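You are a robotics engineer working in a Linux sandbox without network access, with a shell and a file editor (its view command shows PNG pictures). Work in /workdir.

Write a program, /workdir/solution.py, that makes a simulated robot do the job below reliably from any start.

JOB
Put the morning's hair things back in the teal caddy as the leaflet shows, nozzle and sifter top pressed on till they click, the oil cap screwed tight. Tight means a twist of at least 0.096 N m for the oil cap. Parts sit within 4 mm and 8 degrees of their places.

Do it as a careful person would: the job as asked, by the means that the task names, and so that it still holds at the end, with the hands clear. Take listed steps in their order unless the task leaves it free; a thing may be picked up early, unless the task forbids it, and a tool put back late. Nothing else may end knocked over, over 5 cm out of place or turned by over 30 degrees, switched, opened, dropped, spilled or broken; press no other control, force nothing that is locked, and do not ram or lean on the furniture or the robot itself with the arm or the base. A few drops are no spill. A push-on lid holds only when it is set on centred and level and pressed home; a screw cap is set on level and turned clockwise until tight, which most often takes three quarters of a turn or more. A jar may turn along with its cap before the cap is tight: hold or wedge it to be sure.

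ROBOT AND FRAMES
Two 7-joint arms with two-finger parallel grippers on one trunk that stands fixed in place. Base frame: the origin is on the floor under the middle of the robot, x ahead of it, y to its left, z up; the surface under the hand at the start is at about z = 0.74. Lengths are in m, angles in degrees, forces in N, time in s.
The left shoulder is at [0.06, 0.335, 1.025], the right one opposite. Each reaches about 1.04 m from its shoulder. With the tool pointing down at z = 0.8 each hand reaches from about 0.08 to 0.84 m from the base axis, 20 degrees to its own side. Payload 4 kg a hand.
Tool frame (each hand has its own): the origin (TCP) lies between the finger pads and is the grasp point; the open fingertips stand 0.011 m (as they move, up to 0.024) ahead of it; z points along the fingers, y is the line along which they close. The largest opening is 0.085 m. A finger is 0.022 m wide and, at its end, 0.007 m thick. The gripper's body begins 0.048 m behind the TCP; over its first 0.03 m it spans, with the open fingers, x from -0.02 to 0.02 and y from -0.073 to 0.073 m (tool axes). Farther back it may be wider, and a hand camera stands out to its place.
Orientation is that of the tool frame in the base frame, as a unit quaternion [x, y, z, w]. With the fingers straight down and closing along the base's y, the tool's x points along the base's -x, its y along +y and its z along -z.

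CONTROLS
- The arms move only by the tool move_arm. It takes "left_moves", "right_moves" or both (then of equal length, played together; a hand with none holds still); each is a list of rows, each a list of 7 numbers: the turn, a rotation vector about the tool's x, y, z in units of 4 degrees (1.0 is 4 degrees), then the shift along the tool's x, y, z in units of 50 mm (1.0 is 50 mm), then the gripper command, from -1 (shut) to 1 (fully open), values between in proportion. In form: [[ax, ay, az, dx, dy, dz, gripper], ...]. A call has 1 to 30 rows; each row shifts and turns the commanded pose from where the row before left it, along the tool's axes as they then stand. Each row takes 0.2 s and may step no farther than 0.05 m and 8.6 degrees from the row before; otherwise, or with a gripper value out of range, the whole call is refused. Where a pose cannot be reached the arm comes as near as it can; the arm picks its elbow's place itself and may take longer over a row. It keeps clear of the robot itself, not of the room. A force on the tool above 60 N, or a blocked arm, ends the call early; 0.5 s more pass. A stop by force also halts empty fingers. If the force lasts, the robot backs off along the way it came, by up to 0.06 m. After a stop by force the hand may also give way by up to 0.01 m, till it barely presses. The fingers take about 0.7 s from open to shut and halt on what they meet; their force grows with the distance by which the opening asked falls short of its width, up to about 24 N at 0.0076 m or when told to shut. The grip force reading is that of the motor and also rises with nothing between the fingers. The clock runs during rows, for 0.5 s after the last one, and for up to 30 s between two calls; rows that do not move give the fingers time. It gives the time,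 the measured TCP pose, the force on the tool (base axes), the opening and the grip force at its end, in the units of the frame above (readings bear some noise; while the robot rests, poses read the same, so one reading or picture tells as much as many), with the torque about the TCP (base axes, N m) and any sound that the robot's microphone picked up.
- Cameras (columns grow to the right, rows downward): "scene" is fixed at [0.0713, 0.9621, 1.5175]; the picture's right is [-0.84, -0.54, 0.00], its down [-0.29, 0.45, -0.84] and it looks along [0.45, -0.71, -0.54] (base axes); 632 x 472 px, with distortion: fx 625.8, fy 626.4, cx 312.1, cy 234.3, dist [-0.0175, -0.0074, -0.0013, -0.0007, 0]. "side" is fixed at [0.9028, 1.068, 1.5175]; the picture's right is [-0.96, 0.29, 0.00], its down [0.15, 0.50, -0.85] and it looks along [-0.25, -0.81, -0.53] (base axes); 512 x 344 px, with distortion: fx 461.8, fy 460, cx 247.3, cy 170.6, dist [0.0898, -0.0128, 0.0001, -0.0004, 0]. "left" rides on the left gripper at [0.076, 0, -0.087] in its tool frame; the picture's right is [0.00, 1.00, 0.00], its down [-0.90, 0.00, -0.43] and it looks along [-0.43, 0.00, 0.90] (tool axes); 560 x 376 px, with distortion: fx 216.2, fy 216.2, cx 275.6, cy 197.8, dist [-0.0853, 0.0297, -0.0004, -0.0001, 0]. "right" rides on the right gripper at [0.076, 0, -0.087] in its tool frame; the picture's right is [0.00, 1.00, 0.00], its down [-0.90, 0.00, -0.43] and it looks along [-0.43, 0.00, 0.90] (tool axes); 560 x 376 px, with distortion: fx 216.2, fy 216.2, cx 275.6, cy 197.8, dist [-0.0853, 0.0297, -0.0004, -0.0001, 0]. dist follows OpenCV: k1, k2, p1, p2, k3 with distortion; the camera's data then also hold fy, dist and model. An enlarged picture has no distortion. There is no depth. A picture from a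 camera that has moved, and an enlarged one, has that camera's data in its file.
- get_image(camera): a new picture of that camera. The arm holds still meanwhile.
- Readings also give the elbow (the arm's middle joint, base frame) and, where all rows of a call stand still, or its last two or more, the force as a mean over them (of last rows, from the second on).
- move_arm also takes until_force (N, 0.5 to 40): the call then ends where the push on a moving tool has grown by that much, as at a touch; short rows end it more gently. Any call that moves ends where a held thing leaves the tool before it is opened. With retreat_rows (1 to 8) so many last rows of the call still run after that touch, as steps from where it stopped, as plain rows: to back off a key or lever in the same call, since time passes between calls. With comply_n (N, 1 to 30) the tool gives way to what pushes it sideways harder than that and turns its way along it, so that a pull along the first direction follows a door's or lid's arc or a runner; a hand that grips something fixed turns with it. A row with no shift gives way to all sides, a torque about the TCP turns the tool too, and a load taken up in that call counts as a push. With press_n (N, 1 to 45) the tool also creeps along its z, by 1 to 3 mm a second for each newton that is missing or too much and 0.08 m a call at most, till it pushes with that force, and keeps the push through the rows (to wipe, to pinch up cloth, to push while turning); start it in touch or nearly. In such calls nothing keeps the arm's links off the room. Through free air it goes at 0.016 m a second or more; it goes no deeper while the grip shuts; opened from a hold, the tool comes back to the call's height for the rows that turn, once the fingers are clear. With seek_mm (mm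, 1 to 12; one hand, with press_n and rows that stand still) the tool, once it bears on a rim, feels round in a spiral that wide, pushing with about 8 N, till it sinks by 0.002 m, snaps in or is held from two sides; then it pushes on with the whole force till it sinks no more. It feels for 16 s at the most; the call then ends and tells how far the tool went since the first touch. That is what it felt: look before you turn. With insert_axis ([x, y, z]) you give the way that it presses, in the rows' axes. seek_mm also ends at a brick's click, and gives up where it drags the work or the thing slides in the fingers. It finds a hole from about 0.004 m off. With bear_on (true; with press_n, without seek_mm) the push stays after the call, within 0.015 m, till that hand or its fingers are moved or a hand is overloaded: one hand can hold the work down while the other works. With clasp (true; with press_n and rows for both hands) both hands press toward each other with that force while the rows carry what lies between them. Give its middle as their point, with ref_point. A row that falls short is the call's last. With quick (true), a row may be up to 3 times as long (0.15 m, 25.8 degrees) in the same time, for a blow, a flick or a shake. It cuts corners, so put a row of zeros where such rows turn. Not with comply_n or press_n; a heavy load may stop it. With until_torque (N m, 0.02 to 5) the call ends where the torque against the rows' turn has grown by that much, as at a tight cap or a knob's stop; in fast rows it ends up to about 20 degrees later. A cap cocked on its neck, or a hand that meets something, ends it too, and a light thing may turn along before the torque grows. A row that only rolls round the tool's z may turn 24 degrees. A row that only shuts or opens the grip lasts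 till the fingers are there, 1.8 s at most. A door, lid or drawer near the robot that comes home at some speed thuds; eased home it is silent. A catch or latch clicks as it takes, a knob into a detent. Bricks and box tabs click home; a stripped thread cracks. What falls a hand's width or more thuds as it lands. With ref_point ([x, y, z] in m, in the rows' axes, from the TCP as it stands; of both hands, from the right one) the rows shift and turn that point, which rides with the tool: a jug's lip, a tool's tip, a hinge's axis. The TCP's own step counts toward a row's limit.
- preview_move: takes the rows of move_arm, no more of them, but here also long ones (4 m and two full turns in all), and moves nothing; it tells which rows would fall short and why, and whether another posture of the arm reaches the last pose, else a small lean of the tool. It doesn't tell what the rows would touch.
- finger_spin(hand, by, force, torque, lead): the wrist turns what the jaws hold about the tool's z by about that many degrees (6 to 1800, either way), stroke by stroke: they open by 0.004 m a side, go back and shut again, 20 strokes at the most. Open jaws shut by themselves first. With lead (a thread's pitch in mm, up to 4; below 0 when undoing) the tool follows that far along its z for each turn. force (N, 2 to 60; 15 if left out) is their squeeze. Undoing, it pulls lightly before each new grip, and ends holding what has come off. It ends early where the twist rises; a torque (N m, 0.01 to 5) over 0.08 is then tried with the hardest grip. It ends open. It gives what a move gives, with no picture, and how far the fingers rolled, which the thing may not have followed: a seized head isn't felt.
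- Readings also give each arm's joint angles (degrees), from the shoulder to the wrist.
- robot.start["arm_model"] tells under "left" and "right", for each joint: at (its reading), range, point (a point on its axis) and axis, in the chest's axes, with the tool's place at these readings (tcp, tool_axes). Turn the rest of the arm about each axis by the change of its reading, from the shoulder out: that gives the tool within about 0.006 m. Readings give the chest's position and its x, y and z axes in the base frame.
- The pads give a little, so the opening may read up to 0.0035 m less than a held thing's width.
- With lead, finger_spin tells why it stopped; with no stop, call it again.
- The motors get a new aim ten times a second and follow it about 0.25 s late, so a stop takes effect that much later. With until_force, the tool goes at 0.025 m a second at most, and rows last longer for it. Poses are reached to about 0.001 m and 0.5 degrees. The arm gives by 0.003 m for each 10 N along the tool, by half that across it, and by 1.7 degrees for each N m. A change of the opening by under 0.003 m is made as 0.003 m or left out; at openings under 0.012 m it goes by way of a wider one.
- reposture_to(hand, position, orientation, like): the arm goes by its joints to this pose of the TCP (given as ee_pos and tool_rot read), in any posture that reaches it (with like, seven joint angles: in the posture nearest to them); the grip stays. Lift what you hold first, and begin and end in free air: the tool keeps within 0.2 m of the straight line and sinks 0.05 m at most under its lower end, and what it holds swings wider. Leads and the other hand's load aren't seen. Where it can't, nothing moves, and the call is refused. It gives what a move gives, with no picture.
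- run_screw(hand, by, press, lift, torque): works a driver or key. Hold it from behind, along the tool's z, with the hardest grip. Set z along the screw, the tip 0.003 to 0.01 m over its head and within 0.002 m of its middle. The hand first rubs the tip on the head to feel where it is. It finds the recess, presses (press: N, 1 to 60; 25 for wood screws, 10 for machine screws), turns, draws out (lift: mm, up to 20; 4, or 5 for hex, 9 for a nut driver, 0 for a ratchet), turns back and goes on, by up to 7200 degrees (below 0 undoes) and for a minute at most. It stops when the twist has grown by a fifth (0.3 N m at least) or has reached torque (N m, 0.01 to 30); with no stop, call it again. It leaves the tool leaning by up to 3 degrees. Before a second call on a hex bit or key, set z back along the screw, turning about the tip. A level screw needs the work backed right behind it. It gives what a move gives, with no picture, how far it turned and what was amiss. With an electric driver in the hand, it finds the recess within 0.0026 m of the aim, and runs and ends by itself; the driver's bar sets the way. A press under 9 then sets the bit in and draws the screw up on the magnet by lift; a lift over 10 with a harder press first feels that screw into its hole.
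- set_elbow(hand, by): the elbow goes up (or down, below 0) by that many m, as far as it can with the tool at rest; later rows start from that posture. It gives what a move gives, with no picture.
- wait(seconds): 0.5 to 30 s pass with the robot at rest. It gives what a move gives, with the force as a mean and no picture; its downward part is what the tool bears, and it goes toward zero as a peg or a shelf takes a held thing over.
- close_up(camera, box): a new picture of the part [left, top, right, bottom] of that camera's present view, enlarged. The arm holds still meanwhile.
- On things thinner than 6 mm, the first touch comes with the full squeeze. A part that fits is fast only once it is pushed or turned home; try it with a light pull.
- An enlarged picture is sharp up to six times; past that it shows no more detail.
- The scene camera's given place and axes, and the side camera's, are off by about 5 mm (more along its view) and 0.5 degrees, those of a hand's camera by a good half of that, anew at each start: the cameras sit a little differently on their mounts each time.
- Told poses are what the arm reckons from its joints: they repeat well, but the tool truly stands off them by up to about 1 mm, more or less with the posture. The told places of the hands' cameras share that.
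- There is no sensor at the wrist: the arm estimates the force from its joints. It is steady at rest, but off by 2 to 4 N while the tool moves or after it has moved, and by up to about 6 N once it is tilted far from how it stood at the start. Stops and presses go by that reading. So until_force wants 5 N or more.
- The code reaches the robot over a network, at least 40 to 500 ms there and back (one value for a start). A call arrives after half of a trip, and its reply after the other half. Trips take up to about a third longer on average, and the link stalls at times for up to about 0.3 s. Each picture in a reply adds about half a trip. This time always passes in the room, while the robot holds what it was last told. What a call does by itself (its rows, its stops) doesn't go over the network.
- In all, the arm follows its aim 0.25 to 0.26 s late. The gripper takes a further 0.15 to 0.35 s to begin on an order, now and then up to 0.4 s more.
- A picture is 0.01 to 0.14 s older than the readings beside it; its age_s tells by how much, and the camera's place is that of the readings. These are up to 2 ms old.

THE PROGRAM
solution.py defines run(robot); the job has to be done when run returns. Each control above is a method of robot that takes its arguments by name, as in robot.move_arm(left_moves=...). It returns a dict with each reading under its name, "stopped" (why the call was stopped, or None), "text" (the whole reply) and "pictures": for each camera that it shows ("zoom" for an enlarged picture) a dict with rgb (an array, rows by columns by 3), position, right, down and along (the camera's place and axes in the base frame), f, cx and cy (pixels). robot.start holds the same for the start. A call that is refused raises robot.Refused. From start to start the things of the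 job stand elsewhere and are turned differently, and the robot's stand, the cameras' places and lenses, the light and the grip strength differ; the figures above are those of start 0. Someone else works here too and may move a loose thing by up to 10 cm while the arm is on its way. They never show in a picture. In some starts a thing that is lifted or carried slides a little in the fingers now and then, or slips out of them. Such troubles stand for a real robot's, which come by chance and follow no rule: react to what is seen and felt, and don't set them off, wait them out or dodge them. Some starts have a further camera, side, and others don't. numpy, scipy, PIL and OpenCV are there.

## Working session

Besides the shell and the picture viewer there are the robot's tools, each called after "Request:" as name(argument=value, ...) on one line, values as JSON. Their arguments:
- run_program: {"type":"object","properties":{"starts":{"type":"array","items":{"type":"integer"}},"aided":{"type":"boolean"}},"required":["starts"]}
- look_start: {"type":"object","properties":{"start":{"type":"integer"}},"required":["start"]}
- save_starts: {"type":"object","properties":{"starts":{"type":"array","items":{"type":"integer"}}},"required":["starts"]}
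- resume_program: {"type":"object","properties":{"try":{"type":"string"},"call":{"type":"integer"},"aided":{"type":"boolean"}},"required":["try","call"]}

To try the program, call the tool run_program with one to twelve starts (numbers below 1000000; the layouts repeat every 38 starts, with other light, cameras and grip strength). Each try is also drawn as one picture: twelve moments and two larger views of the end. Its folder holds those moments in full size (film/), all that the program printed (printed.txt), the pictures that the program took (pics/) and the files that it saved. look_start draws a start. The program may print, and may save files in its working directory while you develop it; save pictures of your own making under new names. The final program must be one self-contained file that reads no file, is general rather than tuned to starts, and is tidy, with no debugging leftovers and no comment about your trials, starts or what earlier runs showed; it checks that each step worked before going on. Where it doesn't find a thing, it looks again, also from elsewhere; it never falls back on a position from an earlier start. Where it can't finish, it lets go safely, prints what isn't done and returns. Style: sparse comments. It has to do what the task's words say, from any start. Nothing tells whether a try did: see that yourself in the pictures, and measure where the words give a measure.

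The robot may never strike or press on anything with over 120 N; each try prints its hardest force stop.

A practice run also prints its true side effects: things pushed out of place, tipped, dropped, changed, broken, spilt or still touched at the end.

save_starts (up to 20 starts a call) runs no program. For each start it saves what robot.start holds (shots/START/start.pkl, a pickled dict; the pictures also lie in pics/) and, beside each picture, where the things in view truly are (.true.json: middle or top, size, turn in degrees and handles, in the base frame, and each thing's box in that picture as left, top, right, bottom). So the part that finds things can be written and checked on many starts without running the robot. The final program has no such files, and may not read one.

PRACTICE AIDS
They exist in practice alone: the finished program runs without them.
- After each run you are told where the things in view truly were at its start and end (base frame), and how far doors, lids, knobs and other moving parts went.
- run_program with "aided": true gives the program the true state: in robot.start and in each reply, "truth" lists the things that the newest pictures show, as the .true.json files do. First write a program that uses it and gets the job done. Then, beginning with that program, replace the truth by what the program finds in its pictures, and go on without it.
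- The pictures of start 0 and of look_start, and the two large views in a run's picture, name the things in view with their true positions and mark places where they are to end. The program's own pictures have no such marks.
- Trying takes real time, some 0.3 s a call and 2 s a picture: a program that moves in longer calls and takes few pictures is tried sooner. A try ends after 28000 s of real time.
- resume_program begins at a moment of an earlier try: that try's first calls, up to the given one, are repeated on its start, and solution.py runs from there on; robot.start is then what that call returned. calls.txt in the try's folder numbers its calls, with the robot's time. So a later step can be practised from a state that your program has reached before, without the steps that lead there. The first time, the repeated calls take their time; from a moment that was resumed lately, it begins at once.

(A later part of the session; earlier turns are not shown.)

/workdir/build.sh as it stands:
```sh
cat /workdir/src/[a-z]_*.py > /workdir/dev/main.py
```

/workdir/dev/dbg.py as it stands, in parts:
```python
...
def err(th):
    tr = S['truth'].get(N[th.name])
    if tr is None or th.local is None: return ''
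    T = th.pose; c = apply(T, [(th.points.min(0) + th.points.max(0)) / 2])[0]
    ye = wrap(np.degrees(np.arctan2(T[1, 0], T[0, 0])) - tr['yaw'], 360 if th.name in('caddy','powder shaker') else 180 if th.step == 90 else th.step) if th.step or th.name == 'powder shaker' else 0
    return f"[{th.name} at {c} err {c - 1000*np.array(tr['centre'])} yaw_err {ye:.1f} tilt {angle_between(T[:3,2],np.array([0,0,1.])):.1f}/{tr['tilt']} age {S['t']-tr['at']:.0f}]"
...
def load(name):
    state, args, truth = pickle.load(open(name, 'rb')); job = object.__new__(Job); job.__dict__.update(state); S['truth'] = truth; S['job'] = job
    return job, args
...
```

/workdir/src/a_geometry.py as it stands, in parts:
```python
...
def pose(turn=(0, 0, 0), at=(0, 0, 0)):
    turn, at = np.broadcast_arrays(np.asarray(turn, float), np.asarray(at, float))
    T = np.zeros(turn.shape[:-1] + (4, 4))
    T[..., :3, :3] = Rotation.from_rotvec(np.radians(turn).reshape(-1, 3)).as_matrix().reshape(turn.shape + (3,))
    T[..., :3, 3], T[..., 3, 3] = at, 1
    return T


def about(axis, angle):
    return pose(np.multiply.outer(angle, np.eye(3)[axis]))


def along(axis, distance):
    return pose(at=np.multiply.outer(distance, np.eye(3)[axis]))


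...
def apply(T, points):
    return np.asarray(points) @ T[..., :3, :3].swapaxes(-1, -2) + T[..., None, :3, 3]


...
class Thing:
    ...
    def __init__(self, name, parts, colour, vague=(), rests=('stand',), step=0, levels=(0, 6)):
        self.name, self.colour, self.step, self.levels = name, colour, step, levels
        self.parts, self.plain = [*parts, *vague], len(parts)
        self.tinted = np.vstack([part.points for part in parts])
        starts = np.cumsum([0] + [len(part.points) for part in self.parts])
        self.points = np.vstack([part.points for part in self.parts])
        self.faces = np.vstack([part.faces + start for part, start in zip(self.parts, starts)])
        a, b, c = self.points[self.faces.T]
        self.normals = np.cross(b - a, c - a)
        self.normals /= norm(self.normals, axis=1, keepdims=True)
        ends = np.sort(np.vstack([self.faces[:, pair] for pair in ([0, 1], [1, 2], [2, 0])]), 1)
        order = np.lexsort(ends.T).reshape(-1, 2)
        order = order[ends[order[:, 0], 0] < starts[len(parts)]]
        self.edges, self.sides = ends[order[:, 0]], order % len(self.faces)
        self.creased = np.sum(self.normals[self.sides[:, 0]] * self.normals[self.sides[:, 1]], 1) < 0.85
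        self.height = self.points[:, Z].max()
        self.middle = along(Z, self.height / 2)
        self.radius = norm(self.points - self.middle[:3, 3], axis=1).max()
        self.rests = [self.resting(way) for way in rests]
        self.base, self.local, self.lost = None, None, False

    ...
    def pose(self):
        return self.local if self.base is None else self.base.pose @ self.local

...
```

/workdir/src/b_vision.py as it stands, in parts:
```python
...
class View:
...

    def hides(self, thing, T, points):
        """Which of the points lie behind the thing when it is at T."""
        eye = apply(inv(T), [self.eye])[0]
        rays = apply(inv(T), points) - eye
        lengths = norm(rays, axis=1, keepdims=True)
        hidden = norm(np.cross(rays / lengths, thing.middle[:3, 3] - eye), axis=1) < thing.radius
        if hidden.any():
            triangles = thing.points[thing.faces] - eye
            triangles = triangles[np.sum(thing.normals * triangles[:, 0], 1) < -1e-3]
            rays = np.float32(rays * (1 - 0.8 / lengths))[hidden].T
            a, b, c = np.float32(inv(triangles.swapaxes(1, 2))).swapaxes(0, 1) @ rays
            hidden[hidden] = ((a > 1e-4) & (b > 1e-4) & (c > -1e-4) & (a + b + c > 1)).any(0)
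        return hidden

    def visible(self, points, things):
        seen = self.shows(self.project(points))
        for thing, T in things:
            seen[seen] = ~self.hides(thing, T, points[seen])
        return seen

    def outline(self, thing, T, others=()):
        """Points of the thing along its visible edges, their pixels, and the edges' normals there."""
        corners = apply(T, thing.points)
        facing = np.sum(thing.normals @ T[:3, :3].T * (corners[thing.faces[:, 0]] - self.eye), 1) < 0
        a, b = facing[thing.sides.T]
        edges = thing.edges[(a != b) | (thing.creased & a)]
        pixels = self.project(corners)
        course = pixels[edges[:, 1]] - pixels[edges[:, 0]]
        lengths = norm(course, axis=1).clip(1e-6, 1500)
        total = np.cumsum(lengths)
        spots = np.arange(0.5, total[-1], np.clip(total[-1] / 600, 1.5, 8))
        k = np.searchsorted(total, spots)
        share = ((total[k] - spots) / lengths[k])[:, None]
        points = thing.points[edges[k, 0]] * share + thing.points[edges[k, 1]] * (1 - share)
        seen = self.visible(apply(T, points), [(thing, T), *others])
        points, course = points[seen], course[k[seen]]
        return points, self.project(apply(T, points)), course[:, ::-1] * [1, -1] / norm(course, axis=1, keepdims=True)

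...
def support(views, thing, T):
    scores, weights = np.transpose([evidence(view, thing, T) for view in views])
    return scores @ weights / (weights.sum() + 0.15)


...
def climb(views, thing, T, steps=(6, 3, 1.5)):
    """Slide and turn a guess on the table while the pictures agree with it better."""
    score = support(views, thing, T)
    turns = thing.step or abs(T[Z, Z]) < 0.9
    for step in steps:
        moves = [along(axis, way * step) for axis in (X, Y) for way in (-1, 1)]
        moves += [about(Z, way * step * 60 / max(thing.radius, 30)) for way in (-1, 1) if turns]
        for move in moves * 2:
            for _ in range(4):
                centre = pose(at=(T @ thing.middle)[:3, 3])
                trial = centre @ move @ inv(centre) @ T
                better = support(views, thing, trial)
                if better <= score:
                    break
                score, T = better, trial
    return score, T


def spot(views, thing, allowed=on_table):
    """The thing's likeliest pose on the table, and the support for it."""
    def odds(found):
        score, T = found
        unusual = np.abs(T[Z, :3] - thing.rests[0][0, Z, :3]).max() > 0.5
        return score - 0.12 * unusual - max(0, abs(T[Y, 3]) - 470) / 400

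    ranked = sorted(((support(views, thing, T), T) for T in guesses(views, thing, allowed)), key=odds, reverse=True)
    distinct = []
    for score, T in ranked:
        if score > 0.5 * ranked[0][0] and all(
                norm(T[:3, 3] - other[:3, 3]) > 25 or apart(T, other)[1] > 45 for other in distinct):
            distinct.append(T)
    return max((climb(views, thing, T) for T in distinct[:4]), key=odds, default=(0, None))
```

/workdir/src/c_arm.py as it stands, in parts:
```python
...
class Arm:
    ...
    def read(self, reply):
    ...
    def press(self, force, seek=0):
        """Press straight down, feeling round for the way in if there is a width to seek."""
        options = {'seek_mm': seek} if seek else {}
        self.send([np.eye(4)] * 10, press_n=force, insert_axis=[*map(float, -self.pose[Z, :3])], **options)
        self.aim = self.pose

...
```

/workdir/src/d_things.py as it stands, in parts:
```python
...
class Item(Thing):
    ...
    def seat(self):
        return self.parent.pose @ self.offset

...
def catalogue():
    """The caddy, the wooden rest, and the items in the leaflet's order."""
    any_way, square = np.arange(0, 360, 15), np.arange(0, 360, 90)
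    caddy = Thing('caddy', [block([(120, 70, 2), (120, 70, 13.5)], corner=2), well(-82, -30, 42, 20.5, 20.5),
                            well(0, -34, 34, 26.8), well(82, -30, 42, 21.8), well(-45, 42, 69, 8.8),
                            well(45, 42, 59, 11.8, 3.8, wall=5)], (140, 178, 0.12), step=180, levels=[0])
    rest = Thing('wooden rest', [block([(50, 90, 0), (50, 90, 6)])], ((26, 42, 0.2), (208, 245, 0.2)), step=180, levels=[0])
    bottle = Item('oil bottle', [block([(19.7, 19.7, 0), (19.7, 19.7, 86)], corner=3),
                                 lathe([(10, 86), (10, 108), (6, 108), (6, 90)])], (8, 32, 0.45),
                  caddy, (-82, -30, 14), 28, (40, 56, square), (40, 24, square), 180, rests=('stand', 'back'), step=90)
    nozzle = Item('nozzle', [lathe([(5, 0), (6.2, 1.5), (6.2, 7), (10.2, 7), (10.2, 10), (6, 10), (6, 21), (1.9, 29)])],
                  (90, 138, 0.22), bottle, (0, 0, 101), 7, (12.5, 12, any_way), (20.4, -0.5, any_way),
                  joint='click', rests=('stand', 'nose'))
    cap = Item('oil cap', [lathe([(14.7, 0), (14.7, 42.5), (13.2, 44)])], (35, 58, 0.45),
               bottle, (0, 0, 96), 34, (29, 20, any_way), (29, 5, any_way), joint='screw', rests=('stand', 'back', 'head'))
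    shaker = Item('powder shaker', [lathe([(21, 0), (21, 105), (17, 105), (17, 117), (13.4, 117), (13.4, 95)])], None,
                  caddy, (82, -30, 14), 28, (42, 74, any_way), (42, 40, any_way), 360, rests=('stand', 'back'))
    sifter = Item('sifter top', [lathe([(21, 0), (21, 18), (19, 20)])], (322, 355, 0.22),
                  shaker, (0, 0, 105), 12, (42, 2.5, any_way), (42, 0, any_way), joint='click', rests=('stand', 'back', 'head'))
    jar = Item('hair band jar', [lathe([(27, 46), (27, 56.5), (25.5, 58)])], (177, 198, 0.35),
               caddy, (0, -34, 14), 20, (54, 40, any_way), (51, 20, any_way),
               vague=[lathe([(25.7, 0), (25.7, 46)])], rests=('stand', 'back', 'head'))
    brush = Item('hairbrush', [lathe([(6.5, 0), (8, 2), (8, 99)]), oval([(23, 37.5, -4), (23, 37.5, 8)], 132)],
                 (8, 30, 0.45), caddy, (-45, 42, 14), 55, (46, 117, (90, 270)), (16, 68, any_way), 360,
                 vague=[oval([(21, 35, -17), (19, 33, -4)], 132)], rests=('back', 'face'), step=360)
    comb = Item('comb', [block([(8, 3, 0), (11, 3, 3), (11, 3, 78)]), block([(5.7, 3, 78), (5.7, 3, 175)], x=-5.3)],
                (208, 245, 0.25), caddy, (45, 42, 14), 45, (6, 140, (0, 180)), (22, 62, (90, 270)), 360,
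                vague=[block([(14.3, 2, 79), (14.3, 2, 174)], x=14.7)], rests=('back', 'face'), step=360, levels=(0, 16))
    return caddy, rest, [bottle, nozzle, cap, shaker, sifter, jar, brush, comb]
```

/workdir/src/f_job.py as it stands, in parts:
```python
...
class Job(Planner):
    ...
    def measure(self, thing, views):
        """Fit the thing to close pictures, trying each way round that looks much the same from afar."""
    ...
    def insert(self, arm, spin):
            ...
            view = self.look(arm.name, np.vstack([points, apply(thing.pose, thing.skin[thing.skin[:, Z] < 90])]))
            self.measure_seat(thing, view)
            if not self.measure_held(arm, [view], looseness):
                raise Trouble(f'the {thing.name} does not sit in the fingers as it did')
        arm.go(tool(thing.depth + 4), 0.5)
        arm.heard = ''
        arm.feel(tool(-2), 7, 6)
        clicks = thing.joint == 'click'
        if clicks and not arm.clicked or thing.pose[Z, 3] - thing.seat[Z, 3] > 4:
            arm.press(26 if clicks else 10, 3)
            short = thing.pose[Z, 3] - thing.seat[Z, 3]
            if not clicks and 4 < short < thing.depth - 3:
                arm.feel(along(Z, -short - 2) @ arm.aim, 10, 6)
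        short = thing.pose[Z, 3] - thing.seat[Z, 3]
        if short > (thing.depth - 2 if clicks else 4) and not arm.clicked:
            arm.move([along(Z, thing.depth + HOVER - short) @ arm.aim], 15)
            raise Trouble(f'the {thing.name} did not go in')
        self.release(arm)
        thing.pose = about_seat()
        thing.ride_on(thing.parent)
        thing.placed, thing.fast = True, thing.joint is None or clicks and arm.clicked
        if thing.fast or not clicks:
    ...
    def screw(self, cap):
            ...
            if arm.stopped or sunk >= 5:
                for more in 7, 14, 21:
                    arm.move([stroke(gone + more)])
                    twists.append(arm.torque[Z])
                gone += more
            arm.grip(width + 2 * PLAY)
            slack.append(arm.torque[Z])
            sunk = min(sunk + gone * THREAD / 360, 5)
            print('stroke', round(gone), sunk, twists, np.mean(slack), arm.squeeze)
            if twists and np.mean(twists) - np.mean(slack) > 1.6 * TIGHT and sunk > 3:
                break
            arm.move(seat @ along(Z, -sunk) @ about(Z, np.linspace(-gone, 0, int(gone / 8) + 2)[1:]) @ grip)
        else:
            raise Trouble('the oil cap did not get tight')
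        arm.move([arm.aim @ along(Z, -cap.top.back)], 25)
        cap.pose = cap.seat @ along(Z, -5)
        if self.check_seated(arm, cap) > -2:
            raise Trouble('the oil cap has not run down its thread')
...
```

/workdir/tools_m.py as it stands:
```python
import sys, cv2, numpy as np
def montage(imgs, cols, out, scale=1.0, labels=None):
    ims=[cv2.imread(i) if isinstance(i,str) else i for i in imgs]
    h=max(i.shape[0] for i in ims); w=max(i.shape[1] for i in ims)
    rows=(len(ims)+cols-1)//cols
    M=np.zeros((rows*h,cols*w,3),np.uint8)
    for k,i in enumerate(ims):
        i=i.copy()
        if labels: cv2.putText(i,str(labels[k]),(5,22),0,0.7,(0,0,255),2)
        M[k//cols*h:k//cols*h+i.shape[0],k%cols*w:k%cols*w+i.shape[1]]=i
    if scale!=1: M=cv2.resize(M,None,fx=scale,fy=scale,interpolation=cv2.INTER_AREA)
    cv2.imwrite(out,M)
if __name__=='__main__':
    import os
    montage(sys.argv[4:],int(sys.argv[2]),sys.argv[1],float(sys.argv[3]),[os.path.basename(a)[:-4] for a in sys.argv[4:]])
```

View /workdir/runs/015_start31/film.png

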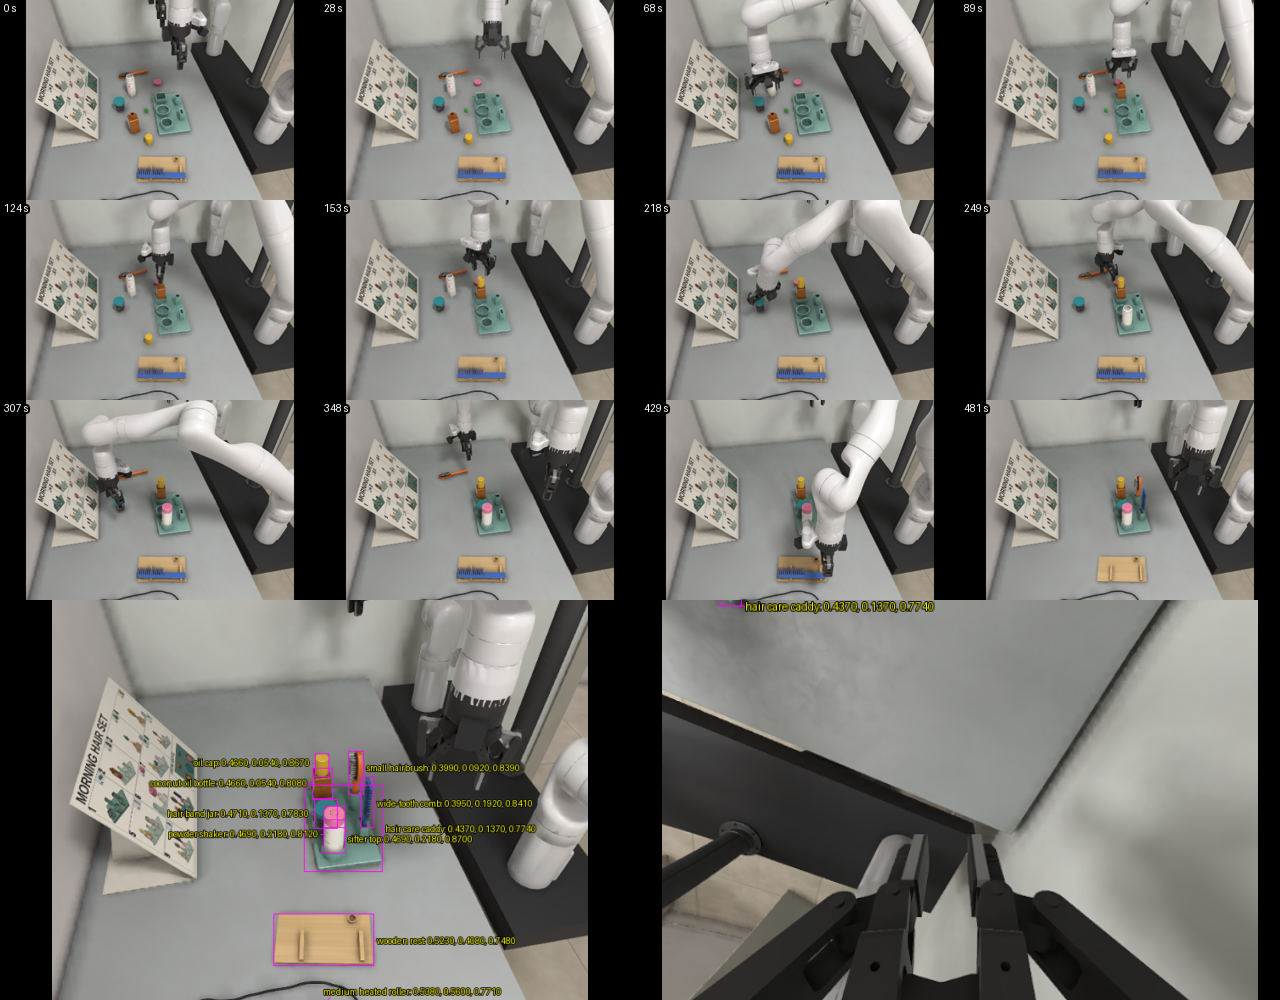

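```bash
cd /workdir/runs/015_start31 && grep -E ' c(17[5-6]|18[2-3]|270|271) ' log.txt | grep '>' | sed -E 's/ (left|right) joints allow a turn[^]]*\]//' | cut -c1-420; cd ov; python ../../../tools_m.py /workdir/tmp/m.png 1 1 084* 086* 088* 077*
```

```text
 269.4 c175          > move_arm left_moves=3 until_force=7 -> [468.5 219.7 885.8] o=41.6 F=[ 0.7 -0.4  1.6] Tz=-0.03 q=[  0  28 -21 104  12  50  64] STOP stopped in row 3 (left hand): the force on the tool changed by as much as was asked; the commanded pose now lies on the row's line, as far along as the tool got|stopped in row 3 (left hand): the force on the tool changed by as much as was asked; the commanded pose n
 286.6 c176          > move_arm left_moves=10 press_n=26 insert_axis=[-0.0, -0.0, 1.0] seek_mm=3 -> [469.7 216.4 885.7] o=41.6 F=[0.9 2.1 7.8] Tz=-0.01 q=[  0  29 -21 104  13  50  64] |the left tool went since the first touch: [0.0007, -0.0027, 0.0001]
 296.2 c182          > move_arm left_moves=5 until_force=8 -> [467.9 218.3 904.2] o=0.0 F=[0.  0.3 2. ] Tz=0.07 q=[ -7  28 -32 103  18  54 102] STOP stopped in row 5 (left hand): the force on the tool changed by as much as was asked; the commanded pose now lies on the row's line, as far along as the tool got|heard: snap|stopped in row 5 (left hand): the force on the tool changed by as much as was asked; the commanded
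 298.8 c183          > move_arm left_moves=10 press_n=34 insert_axis=[-0.0, 0.0, 1.0] -> [468.4 217.9 903.7] o=0.0 F=[-4.5  1.8 33. ] Tz=0.05 q=[ -7  28 -32 103  18  53 102] 
 407.5 c270            > move_arm left_moves=1 -> [502.5 444.3 774.2] o=22.1 F=[ 0.  -0.2  1.5] Tz=-0.03 q=[ -5  41  14 106 -17  34  40] 
 408.8 c271          > move_arm left_moves=3 -> [502.6 443.9 798.5] o=0.0 F=[-0.3  0.2  1.5] Tz=-0.06 q=[ -3  38  17 105 -17  38  40] STOP stopped in row 3 (left hand): the held thing left the tool; the commanded pose is now the measured one|stopped in row 3 (left hand): the held thing left the tool; the commanded pose is now the measured one
```

View /workdir/tmp/m.png

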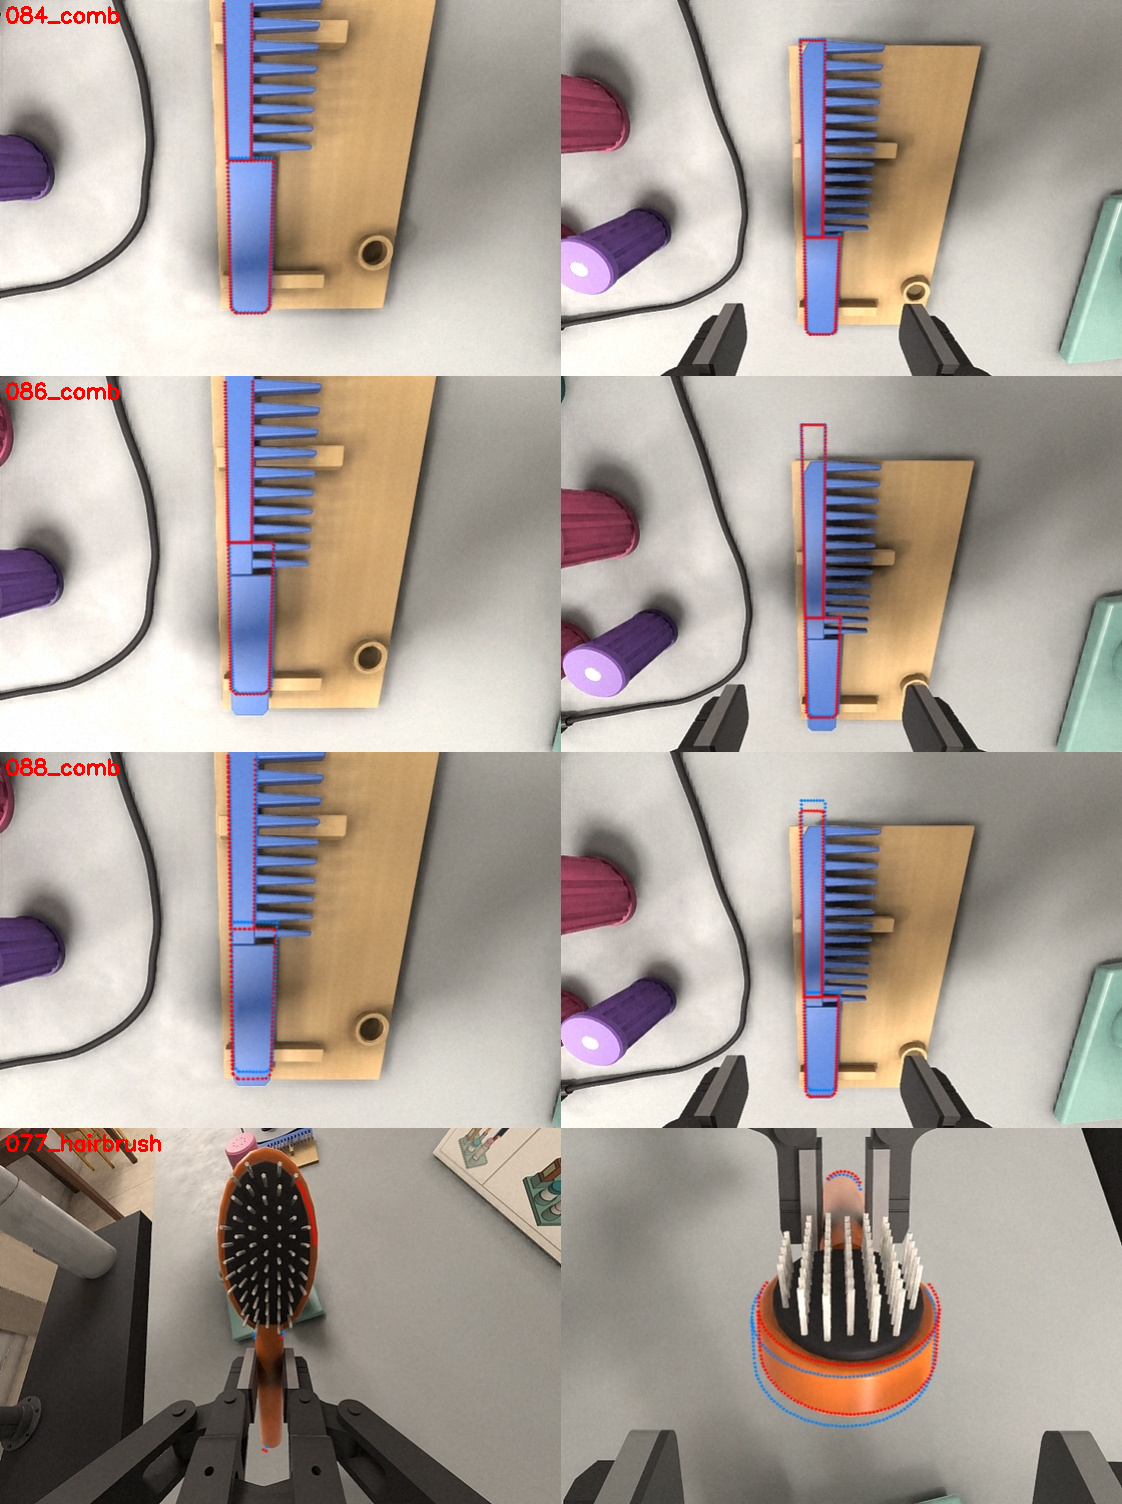

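```bash
cd /workdir && cat > dev/ed.py <<'EOF'
def sub(f, a, b):
    s=open(f).read(); assert s.count(a)==1, (f, a, s.count(a)); open(f,'w').write(s.replace(a,b))
def between(f, a, b, new):
    s=open(f).read(); assert s.count(a)==1, (f, a, s.count(a)); i=s.index(a); j=s.index(b, i+1) if b else len(s); open(f,'w').write(s[:i]+new+s[j:])
A,B,C,D,E,F=['/workdir/src/'+n for n in ('a_geometry.py','b_vision.py','c_arm.py','d_things.py','e_plan.py','f_job.py')]
EOF
PYTHONPATH=dev python - <<'EOF'
from ed import *
sub(A,"        self.creased =","        self.solid = self.faces[:, 0] < starts[len(parts)]\n        self.creased =")
sub(B,"triangles[np.sum(thing.normals * triangles[:, 0], 1) < -1e-3]","triangles[(np.sum(thing.normals * triangles[:, 0], 1) < -1e-3) & (thing.solid | (not wholly))]" if 0 else "triangles[(np.sum(thing.normals * triangles[:, 0], 1) < -1e-3) & (thing.solid | vague)]")
sub(B,"def hides(self, thing, T, points):","def hides(self, thing, T, points, vague=True):")
sub(B,"        seen = self.visible(apply(T, points), [(thing, T), *others])\n","        seen = self.visible(apply(T, points), others)\n        seen[seen] = ~self.hides(thing, T, apply(T, points[seen]), vague=False)\n")
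between(B,"    turns = thing.step or abs(T[Z, Z]) < 0.9","def spot",'''    lying = abs(T[Z, Z]) < 0.9
    for step in steps:
        heading = about(Z, np.degrees(np.arctan2(T[Y, Z], T[X, Z])) * lying)
        moves = [heading @ along(axis, way * step) @ inv(heading) for axis in (X, Y) for way in (-1, 1)]
        moves += [about(Z, way * step * 60 / max(thing.radius, 30)) for way in (-1, 1) if thing.step or lying]
        for move in moves * 2:
            for _ in range(4):
                centre = pose(at=(T @ thing.middle)[:3, 3])
                trial = centre @ move @ inv(centre) @ T
                better = support(views, thing, trial)
                if better <= score:
                    break
                score, T = better, trial
    return score, T


''')
sub(D,"shaker, (0, 0, 105), 12,","shaker, (0, 0, 106), 11,")
sub(F,'''        if clicks and not arm.clicked or thing.pose[Z, 3] - thing.seat[Z, 3] > 4:
            arm.press(26 if clicks else 10, 3)
''','''        short = thing.pose[Z, 3] - thing.seat[Z, 3]
        if clicks and not arm.clicked or short > 4:
            arm.press(26 if clicks else 10, 3 * (short > 4))
''')
sub(C,"options = {'seek_mm': seek} if seek else {}","options = {'seek_mm': int(seek)} if seek else {}")
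sub(F,"            print('stroke', round(gone), sunk, twists, np.mean(slack), arm.squeeze)\n","            print('stroke', round(gone), np.round(twists, 2), round(np.mean(slack), 2), firm)\n")
EOF
sh build.sh; cat > dev/t_meas.py <<'EOF'
import sys; sys.path.insert(0,'/workdir/dev')
from dbg import *
import glob
for f in sys.argv[1:]:
    job,a=load(f)
    try: job.measure(*a)
    except Trouble as e: print(e)
    print(f[-30:],err(a[0]))
EOF
python dev/t_meas.py runs/015*/snap/*_measure.pkl
```

```text
Traceback (most recent call last):
  File "/workdir/dev/t_meas.py", line 6, in <module>
    try: job.measure(*a)
         ~~~~~~~~~~~^^^^
  File "/workdir/dev/main.py", line 1198, in measure
    poses = [fit(views, thing, T, spread, others=others) for _, T in starts]
             ~~~^^^^^^^^^^^^^^^^^^^^^^^^^^^^^^^^^^^^^^^^
  File "/workdir/dev/main.py", line 367, in fit
    points, pixels, normals = view.outline(thing, moved(x), others)
                              ~~~~~~~~~~~~^^^^^^^^^^^^^^^^^^^^^^^^^
  File "/workdir/dev/main.py", line 317, in outline
    seen[seen] = ~self.hides(thing, T, apply(T, points[seen]), vague=False)
                  ~~~~~~~~~~^^^^^^^^^^^^^^^^^^^^^^^^^^^^^^^^^^^^^^^^^^^^^^^
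  File "/workdir/dev/main.py", line 290, in hides
    triangles = triangles[(np.sum(thing.normals * triangles[:, 0], 1) < -1e-3) & (thing.solid | vague)]
                                                                                  ^^^^^^^^^^^
AttributeError: 'Item' object has no attribute 'solid'
```

Request:
run_program(starts=[0,1,2,4], aided=true)

```text
start 0: the program ran to its end; ended at 401 s after 240 calls; force stops 0; side effects: none; picture: runs/016_start0/film.png
truly, at the start (base frame, m): hair care caddy middle [0.627, 0.087, 0.774], turned 102.0 degrees; coconut oil bottle middle [0.769, 0.115, 0.794], turned 74.0 degrees; powder shaker middle [0.601, -0.155, 0.798], turned 78.0 degrees; hair band jar middle [0.74, -0.357, 0.769], turned 13.0 degrees; small hairbrush middle [0.7, -0.231, 0.752], turned -85.0 degrees; wide-tooth comb middle [0.691, 0.378, 0.759], turned -81.0 degrees; dripper nozzle middle [0.623, 0.27, 0.754], turned 124.0 degrees; oil cap middle [0.427, 0.232, 0.762], turned 159.0 degrees; sifter top middle [0.522, -0.184, 0.75], turned 13.0 degrees; wooden rest middle [0.694, 0.355, 0.748], turned -81.0 degrees; medium heated roller middle [0.638, 0.51, 0.771], turned 90.0 degrees
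truly, at the end (base frame, m): hair care caddy middle [0.627, 0.087, 0.774], turned 102.0 degrees; coconut oil bottle middle [0.673, 0.013, 0.808], turned 100.0 degrees; powder shaker middle [0.639, 0.173, 0.812], turned 99.0 degrees; hair band jar middle [0.74, -0.357, 0.769], turned 13.0 degrees; small hairbrush middle [0.7, -0.231, 0.752], turned -85.0 degrees; wide-tooth comb middle [0.691, 0.378, 0.759], turned -81.0 degrees; dripper nozzle middle [0.673, 0.013, 0.87], turned 179.0 degrees; oil cap middle [0.673, 0.013, 0.867], turned 89.0 degrees; sifter top middle [0.486, -0.267, 0.75], turned 4.0 degrees
stroke 180 [] -0.02 0
stroke 180 [] -0.02 0
stroke 180 [] -0.03 0
stroke 191 [0.  0.2 0.1] -0.03 0
stroke 37 [0.4 0.2 0.1] -0.02 0
Trying again: the right hand did not get where it was sent.
Trying again: the right hand did not get where it was sent.
Trying again: the sifter top is not where it was thought to be.
Trying again: there is no clear way for the left hand.
Trying again: there is no clear way for the left hand.
Trying again: there is no clear way for the left hand.
in put
    self.advance(thing)
    ~~~~~~~~~~~~^^^^^^^
  File "/workdir/dev/dbg.py", line 87, in g
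    try: r = f(self, *a, **k)
             ~^^^^^^^^^^^^^^^
  File "/workdir/dev/main.py", line 1500, in advance
    self.pick(thing)
    ~~~~~~~~~^^^^^^^
  File "/workdir/dev/dbg.py", line 87, in g
    try: r = f(self, *a, **k)
             ~^^^^^^^^^^^^^^^
  File "/workdir/dev/main.py", line 1332, in pick
    arm, grips, grip = self.inspect(thing)
                       ~~~~~~~~~~~~^^^^^^^
  File "/workdir/dev/dbg.py", line 87, in g
    try: r = f(self, *a, **k)
             ~^^^^^^^^^^^^^^^
  File "/workdir/dev/main.py", line 1278, in inspect
    self.travel(arm, tools[self.rate(arm, tools, 85, [self.other(arm)], cost=np.arange(11)).argmin()], 85)
    ~~~~~~~~~~~^^^^^^^^^^^^^^^^^^^^^^^^^^^^^^^^^^^^^^^^^^^^^^^^^^^^^^^^^^^^^^^^^^^^^^^^^^^^^^^^^^^^^^^^^^^
  File "/workdir/dev/main.py", line 1038, in travel
    self.drive(arm, goal, opening)
    ~~~~~~~~~~^^^^^^^^^^^^^^^^^^^^
  File "/workdir/dev/dbg.py", line 87, in g
    try: r = f(self, *a, **k)
             ~^^^^^^^^^^^^^^^
  File "/workdir/dev/main.py", line 1043, in drive
    planned = self.route(arm, goal)[1:]
              ~~~~~~~~~~^^^^^^^^^^^
  File "/workdir/dev/dbg.py", line 114, in r2
    try: return route(self, *a)
                ~~~~~^^^^^^^^^^
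  File "/workdir/dev/main.py", line 994, in route
    raise Trouble(f'there is no clear way for the {arm.name} hand')
main.Trouble: there is no clear way for the left hand

sim 401 s, real 700 s, calls 240

start 1: the program ran to its end; ended at 452 s after 291 calls; force stops 0; side effects: none; picture: runs/016_start1/film.png
truly, at the start (base frame, m): hair care caddy middle [0.371, 0.223, 0.774], turned -165.0 degrees; coconut oil bottle middle [0.614, 0.058, 0.794], turned 90.0 degrees; powder shaker middle [0.67, -0.025, 0.798], turned -132.0 degrees; hair band jar middle [0.693, 0.171, 0.769], turned -42.0 degrees; small hairbrush middle [0.615, -0.122, 0.752], turned -100.0 degrees; wide-tooth comb middle [0.526, 0.461, 0.759], turned -78.0 degrees; dripper nozzle middle [0.537, 0.263, 0.754], turned 113.0 degrees; oil cap middle [0.464, 0.053, 0.762], turned 141.0 degrees; sifter top middle [0.664, -0.246, 0.75], turned 91.0 degrees; wooden rest middle [0.531, 0.439, 0.748], turned -78.0 degrees; caddy leaflet middle [0.871, 0.157, 0.873], turned -89.0 degrees; heater lead middle [0.631, 0.575, 0.743]; medium heated roller middle [0.538, 0.61, 0.771], turned 90.0 degrees; large heated roller middle [0.608, 0.61, 0.771], turned 90.0 degrees; small heated roller middle [0.678, 0.61, 0.771], turned 90.0 degrees; large heated roller middle [0.538, 0.68, 0.771], turned 90.0 degrees
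truly, at the end (base frame, m): hair care caddy middle [0.371, 0.223, 0.774], turned -165.0 degrees; coconut oil bottle middle [0.443, 0.273, 0.808], turned 12.0 degrees; powder shaker middle [0.284, 0.231, 0.812], turned -170.0 degrees; hair band jar middle [0.362, 0.257, 0.783], turned 153.0 degrees; small hairbrush middle [0.424, 0.198, 0.839], turned -166.0 degrees; wide-tooth comb middle [0.526, 0.461, 0.759], turned -78.0 degrees; dripper nozzle middle [0.443, 0.273, 0.869], turned 127.0 degrees; oil cap middle [0.443, 0.273, 0.867], turned 168.0 degrees; sifter top middle [0.284, 0.231, 0.869], turned 162.0 degrees; wooden rest middle [0.531, 0.439, 0.748], turned -78.0 degrees
Trying again: the nozzle is not where it was thought to be.
Trying again: the nozzle is not where it was thought to be.
stroke 180 [] 0.06 0
stroke 180 [] 0.05 0
stroke 180 [] 0.03 0
stroke 61 [-0.  -0.1  0. ] 0.0 0
stroke 155 [0.3 0.3 0.2] 0.01 0
Trying again: the powder shaker is not where it was thought to be.
Trying again: the hairbrush does not sit in its place.
Trying again: neither hand can get at the hairbrush.
Trying again: neither hand can get at the hairbrush.
Trying again: neither hand can get at the hairbrush.
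Traceback (most recent call last):
  File "/workdir/dev/dbg.py", line 130, in run
    try: M.run(Proxy(robot))
         ~~~~~^^^^^^^^^^^^^^
  File "/workdir/dev/main.py", line 1539, in run
    Job(robot).do()
    ~~~~~~~~~~~~~^^
  File "/workdir/dev/dbg.py", line 87, in g
    try: r = f(self, *a, **k)
             ~^^^^^^^^^^^^^^^
  File "/workdir/dev/main.py", line 1533, in do
    self.put(thing)
    ~~~~~~~~^^^^^^^
  File "/workdir/dev/dbg.py", line 87, in g
    try: r = f(self, *a, **k)
             ~^^^^^^^^^^^^^^^
  File "/workdir/dev/main.py", line 1518, in put
    self.advance(thing)
    ~~~~~~~~~~~~^^^^^^^
  File "/workdir/dev/dbg.py", line 87, in g
    try: r = f(self, *a, **k)
             ~^^^^^^^^^^^^^^^
  File "/workdir/dev/main.py", line 1500, in advance
    self.pick(thing)
    ~~~~~~~~~^^^^^^^
  File "/workdir/dev/dbg.py", line 87, in g
    try: r = f(self, *a, **k)
             ~^^^^^^^^^^^^^^^
  File "/workdir/dev/main.py", line 1332, in pick
    arm, grips, grip = self.inspect(thing)
                       ~~~~~~~~~~~~^^^^^^^
  File "/workdir/dev/dbg.py", line 87, in g
    try: r = f(self, *a, **k)
             ~^^^^^^^^^^^^^^^
  File "/workdir/dev/main.py", line 1272, in inspect
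    raise Trouble(f'neither hand can get at the {thing.name}')
main.Trouble: neither hand can get at the hairbrush

sim 451 s, real 811 s, calls 291

start 2: the program ran to its end; ended at 203 s after 124 calls; force stops 0; side effects: hc dripper is still touched; picture: runs/016_start2/film.png
truly, at the start (base frame, m): hair care caddy middle [0.623, 0.164, 0.774], turned -10.0 degrees; coconut oil bottle middle [0.646, 0.316, 0.794], turned -37.0 degrees; powder shaker middle [0.675, -0.06, 0.798], turned -133.0 degrees; hair band jar middle [0.706, 0.025, 0.769], turned 176.0 degrees; small hairbrush middle [0.461, -0.139, 0.752], turned -73.0 degrees; wide-tooth comb middle [0.624, 0.458, 0.759], turned -100.0 degrees; dripper nozzle middle [0.487, 0.419, 0.748], turned 64.0 degrees; oil cap middle [0.416, 0.293, 0.762], turned 142.0 degrees; sifter top middle [0.391, 0.158, 0.75], turned -76.0 degrees; wooden rest middle [0.62, 0.436, 0.748], turned -100.0 degrees; medium heated roller middle [0.538, 0.61, 0.771], turned 90.0 degrees; large heated roller middle [0.608, 0.61, 0.771], turned 90.0 degrees; heater lead middle [0.631, 0.575, 0.743]; small heated roller middle [0.678, 0.61, 0.771], turned 90.0 degrees; large heated roller middle [0.538, 0.68, 0.771], turned 90.0 degrees; small heated roller middle [0.608, 0.68, 0.771], turned 90.0 degrees
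truly, at the end (base frame, m): hair care caddy middle [0.623, 0.164, 0.774], turned -10.0 degrees; coconut oil bottle middle [0.538, 0.149, 0.808], turned -10.0 degrees; powder shaker middle [0.675, -0.06, 0.798], turned -133.0 degrees; hair band jar middle [0.706, 0.025, 0.769], turned 176.0 degrees; small hairbrush middle [0.461, -0.139, 0.752], turned -73.0 degrees; wide-tooth comb middle [0.624, 0.458, 0.759], turned -100.0 degrees; dripper nozzle middle [0.534, 0.142, 0.893], turned 138.0 degrees; oil cap middle [0.416, 0.293, 0.762], turned 142.0 degrees; sifter top middle [0.391, 0.158, 0.75], turned -76.0 degrees; caddy leaflet middle [0.877, 0.12, 0.873], turned -90.0 degrees; wooden rest middle [0.62, 0.436, 0.748], turned -100.0 degrees
Trying again: the fingers did not close on the nozzle.
Trying again: the fingers did not close on the nozzle.
Trying again: the fingers did not close on the nozzle.
Trying again: the nozzle does not sit in the fingers as it did.
Traceback (most recent call last):
  File "/workdir/dev/dbg.py", line 130, in run
    try: M.run(Proxy(robot))
         ~~~~~^^^^^^^^^^^^^^
  File "/workdir/dev/main.py", line 1539, in run
    Job(robot).do()
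    ~~~~~~~~~~~~~^^
  File "/workdir/dev/dbg.py", line 87, in g
    try: r = f(self, *a, **k)
             ~^^^^^^^^^^^^^^^
  File "/workdir/dev/main.py", line 1533, in do
    self.put(thing)
    ~~~~~~~~^^^^^^^
  File "/workdir/dev/dbg.py", line 87, in g
    try: r = f(self, *a, **k)
             ~^^^^^^^^^^^^^^^
  File "/workdir/dev/main.py", line 1518, in put
    self.advance(thing)
    ~~~~~~~~~~~~^^^^^^^
  File "/workdir/dev/dbg.py", line 87, in g
    try: r = f(self, *a, **k)
             ~^^^^^^^^^^^^^^^
  File "/workdir/dev/main.py", line 1503, in advance
    self.set_down(arm) if spin is None else self.insert(arm, spin)
                                            ~~~~~~~~~~~^^^^^^^^^^^
  File "/workdir/dev/dbg.py", line 87, in g
    try: r = f(self, *a, **k)
             ~^^^^^^^^^^^^^^^
  File "/workdir/dev/main.py", line 1394, in insert
    raise Trouble(f'the {thing.name} does not sit in the fingers as it did')
main.Trouble: the nozzle does not sit in the fingers as it did

sim 202 s, real 313 s, calls 124

start 4: the program ran to its end; ended at 504 s after 250 calls; force stops 0; side effects: hc brush is still touched; picture: runs/016_start4/film.png
truly, at the start (base frame, m): hair care caddy middle [0.673, 0.02, 0.774], turned -90.0 degrees; coconut oil bottle middle [0.531, 0.024, 0.794], turned -150.0 degrees; powder shaker middle [0.778, 0.024, 0.798], turned -93.0 degrees; hair band jar middle [0.697, -0.318, 0.769], turned 72.0 degrees; small hairbrush middle [0.664, -0.206, 0.752], turned -71.0 degrees; wide-tooth comb middle [0.632, 0.308, 0.759], turned -113.0 degrees; dripper nozzle middle [0.649, 0.243, 0.76], turned -166.0 degrees; oil cap middle [0.784, 0.118, 0.762], turned 32.0 degrees; sifter top middle [0.535, -0.07, 0.75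], turned -79.0 degrees; wooden rest middle [0.623, 0.287, 0.748], turned -113.0 degrees; medium heated roller middle [0.638, 0.51, 0.771], turned 90.0 degrees
truly, at the end (base frame, m): hair care caddy middle [0.673, 0.02, 0.774], turned -90.0 degrees; coconut oil bottle middle [0.643, 0.102, 0.808], turned 178.0 degrees; powder shaker middle [0.643, -0.062, 0.812], turned -90.0 degrees; hair band jar middle [0.639, 0.02, 0.783], turned -139.0 degrees; small hairbrush middle [0.45, -0.067, 0.905], turned 1.0 degrees; wide-tooth comb middle [0.632, 0.308, 0.759], turned -113.0 degrees; dripper nozzle middle [0.643, 0.102, 0.869], turned 178.0 degrees; oil cap middle [0.643, 0.102, 0.867], turned 30.0 degrees; sifter top middle [0.643, -0.062, 0.869], turned -65.0 degrees; wooden rest middle [0.623, 0.287, 0.748], turned -113.0 degrees
stroke 180 [] -0.09 0
stroke 180 [] -0.06 0
stroke 180 [] -0.08 0
stroke 79 [-0.1  0.   0.1] -0.07 0
stroke 127 [0.2 0.1 0.2] -0.07 0
Trying again: there is no room to set the hairbrush down.
Trying again: there is no room to set the hairbrush down.
Trying again: there is no room to set the hairbrush down.
Trying again: there is no room to set the hairbrush down.
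Traceback (most recent call last):
  File "/workdir/dev/dbg.py", line 130, in run
    try: M.run(Proxy(robot))
         ~~~~~^^^^^^^^^^^^^^
  File "/workdir/dev/main.py", line 1539, in run
    Job(robot).do()
    ~~~~~~~~~~~~~^^
  File "/workdir/dev/dbg.py", line 87, in g
    try: r = f(self, *a, **k)
             ~^^^^^^^^^^^^^^^
  File "/workdir/dev/main.py", line 1533, in do
    self.put(thing)
    ~~~~~~~~^^^^^^^
  File "/workdir/dev/dbg.py", line 87, in g
    try: r = f(self, *a, **k)
             ~^^^^^^^^^^^^^^^
  File "/workdir/dev/main.py", line 1518, in put
    self.advance(thing)
    ~~~~~~~~~~~~^^^^^^^
  File "/workdir/dev/dbg.py", line 87, in g
    try: r = f(self, *a, **k)
             ~^^^^^^^^^^^^^^^
  File "/workdir/dev/main.py", line 1503, in advance
    self.set_down(arm) if spin is None else self.insert(arm, spin)
    ~~~~~~~~~~~~~^^^^^
  File "/workdir/dev/dbg.py", line 87, in g
    try: r = f(self, *a, **k)
             ~^^^^^^^^^^^^^^^
  File "/workdir/dev/main.py", line 1352, in set_down
    T = self.choose_stand(arm, thing, rest)
  File "/workdir/dev/dbg.py", line 87, in g
    try: r = f(self, *a, **k)
             ~^^^^^^^^^^^^^^^
  File "/workdir/dev/main.py", line 909, in choose_stand
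    raise Trouble(f'there is no room to set the {thing.name} down')
main.Trouble: there is no room to set the hairbrush down

sim 498 s, real 829 s, calls 250
```

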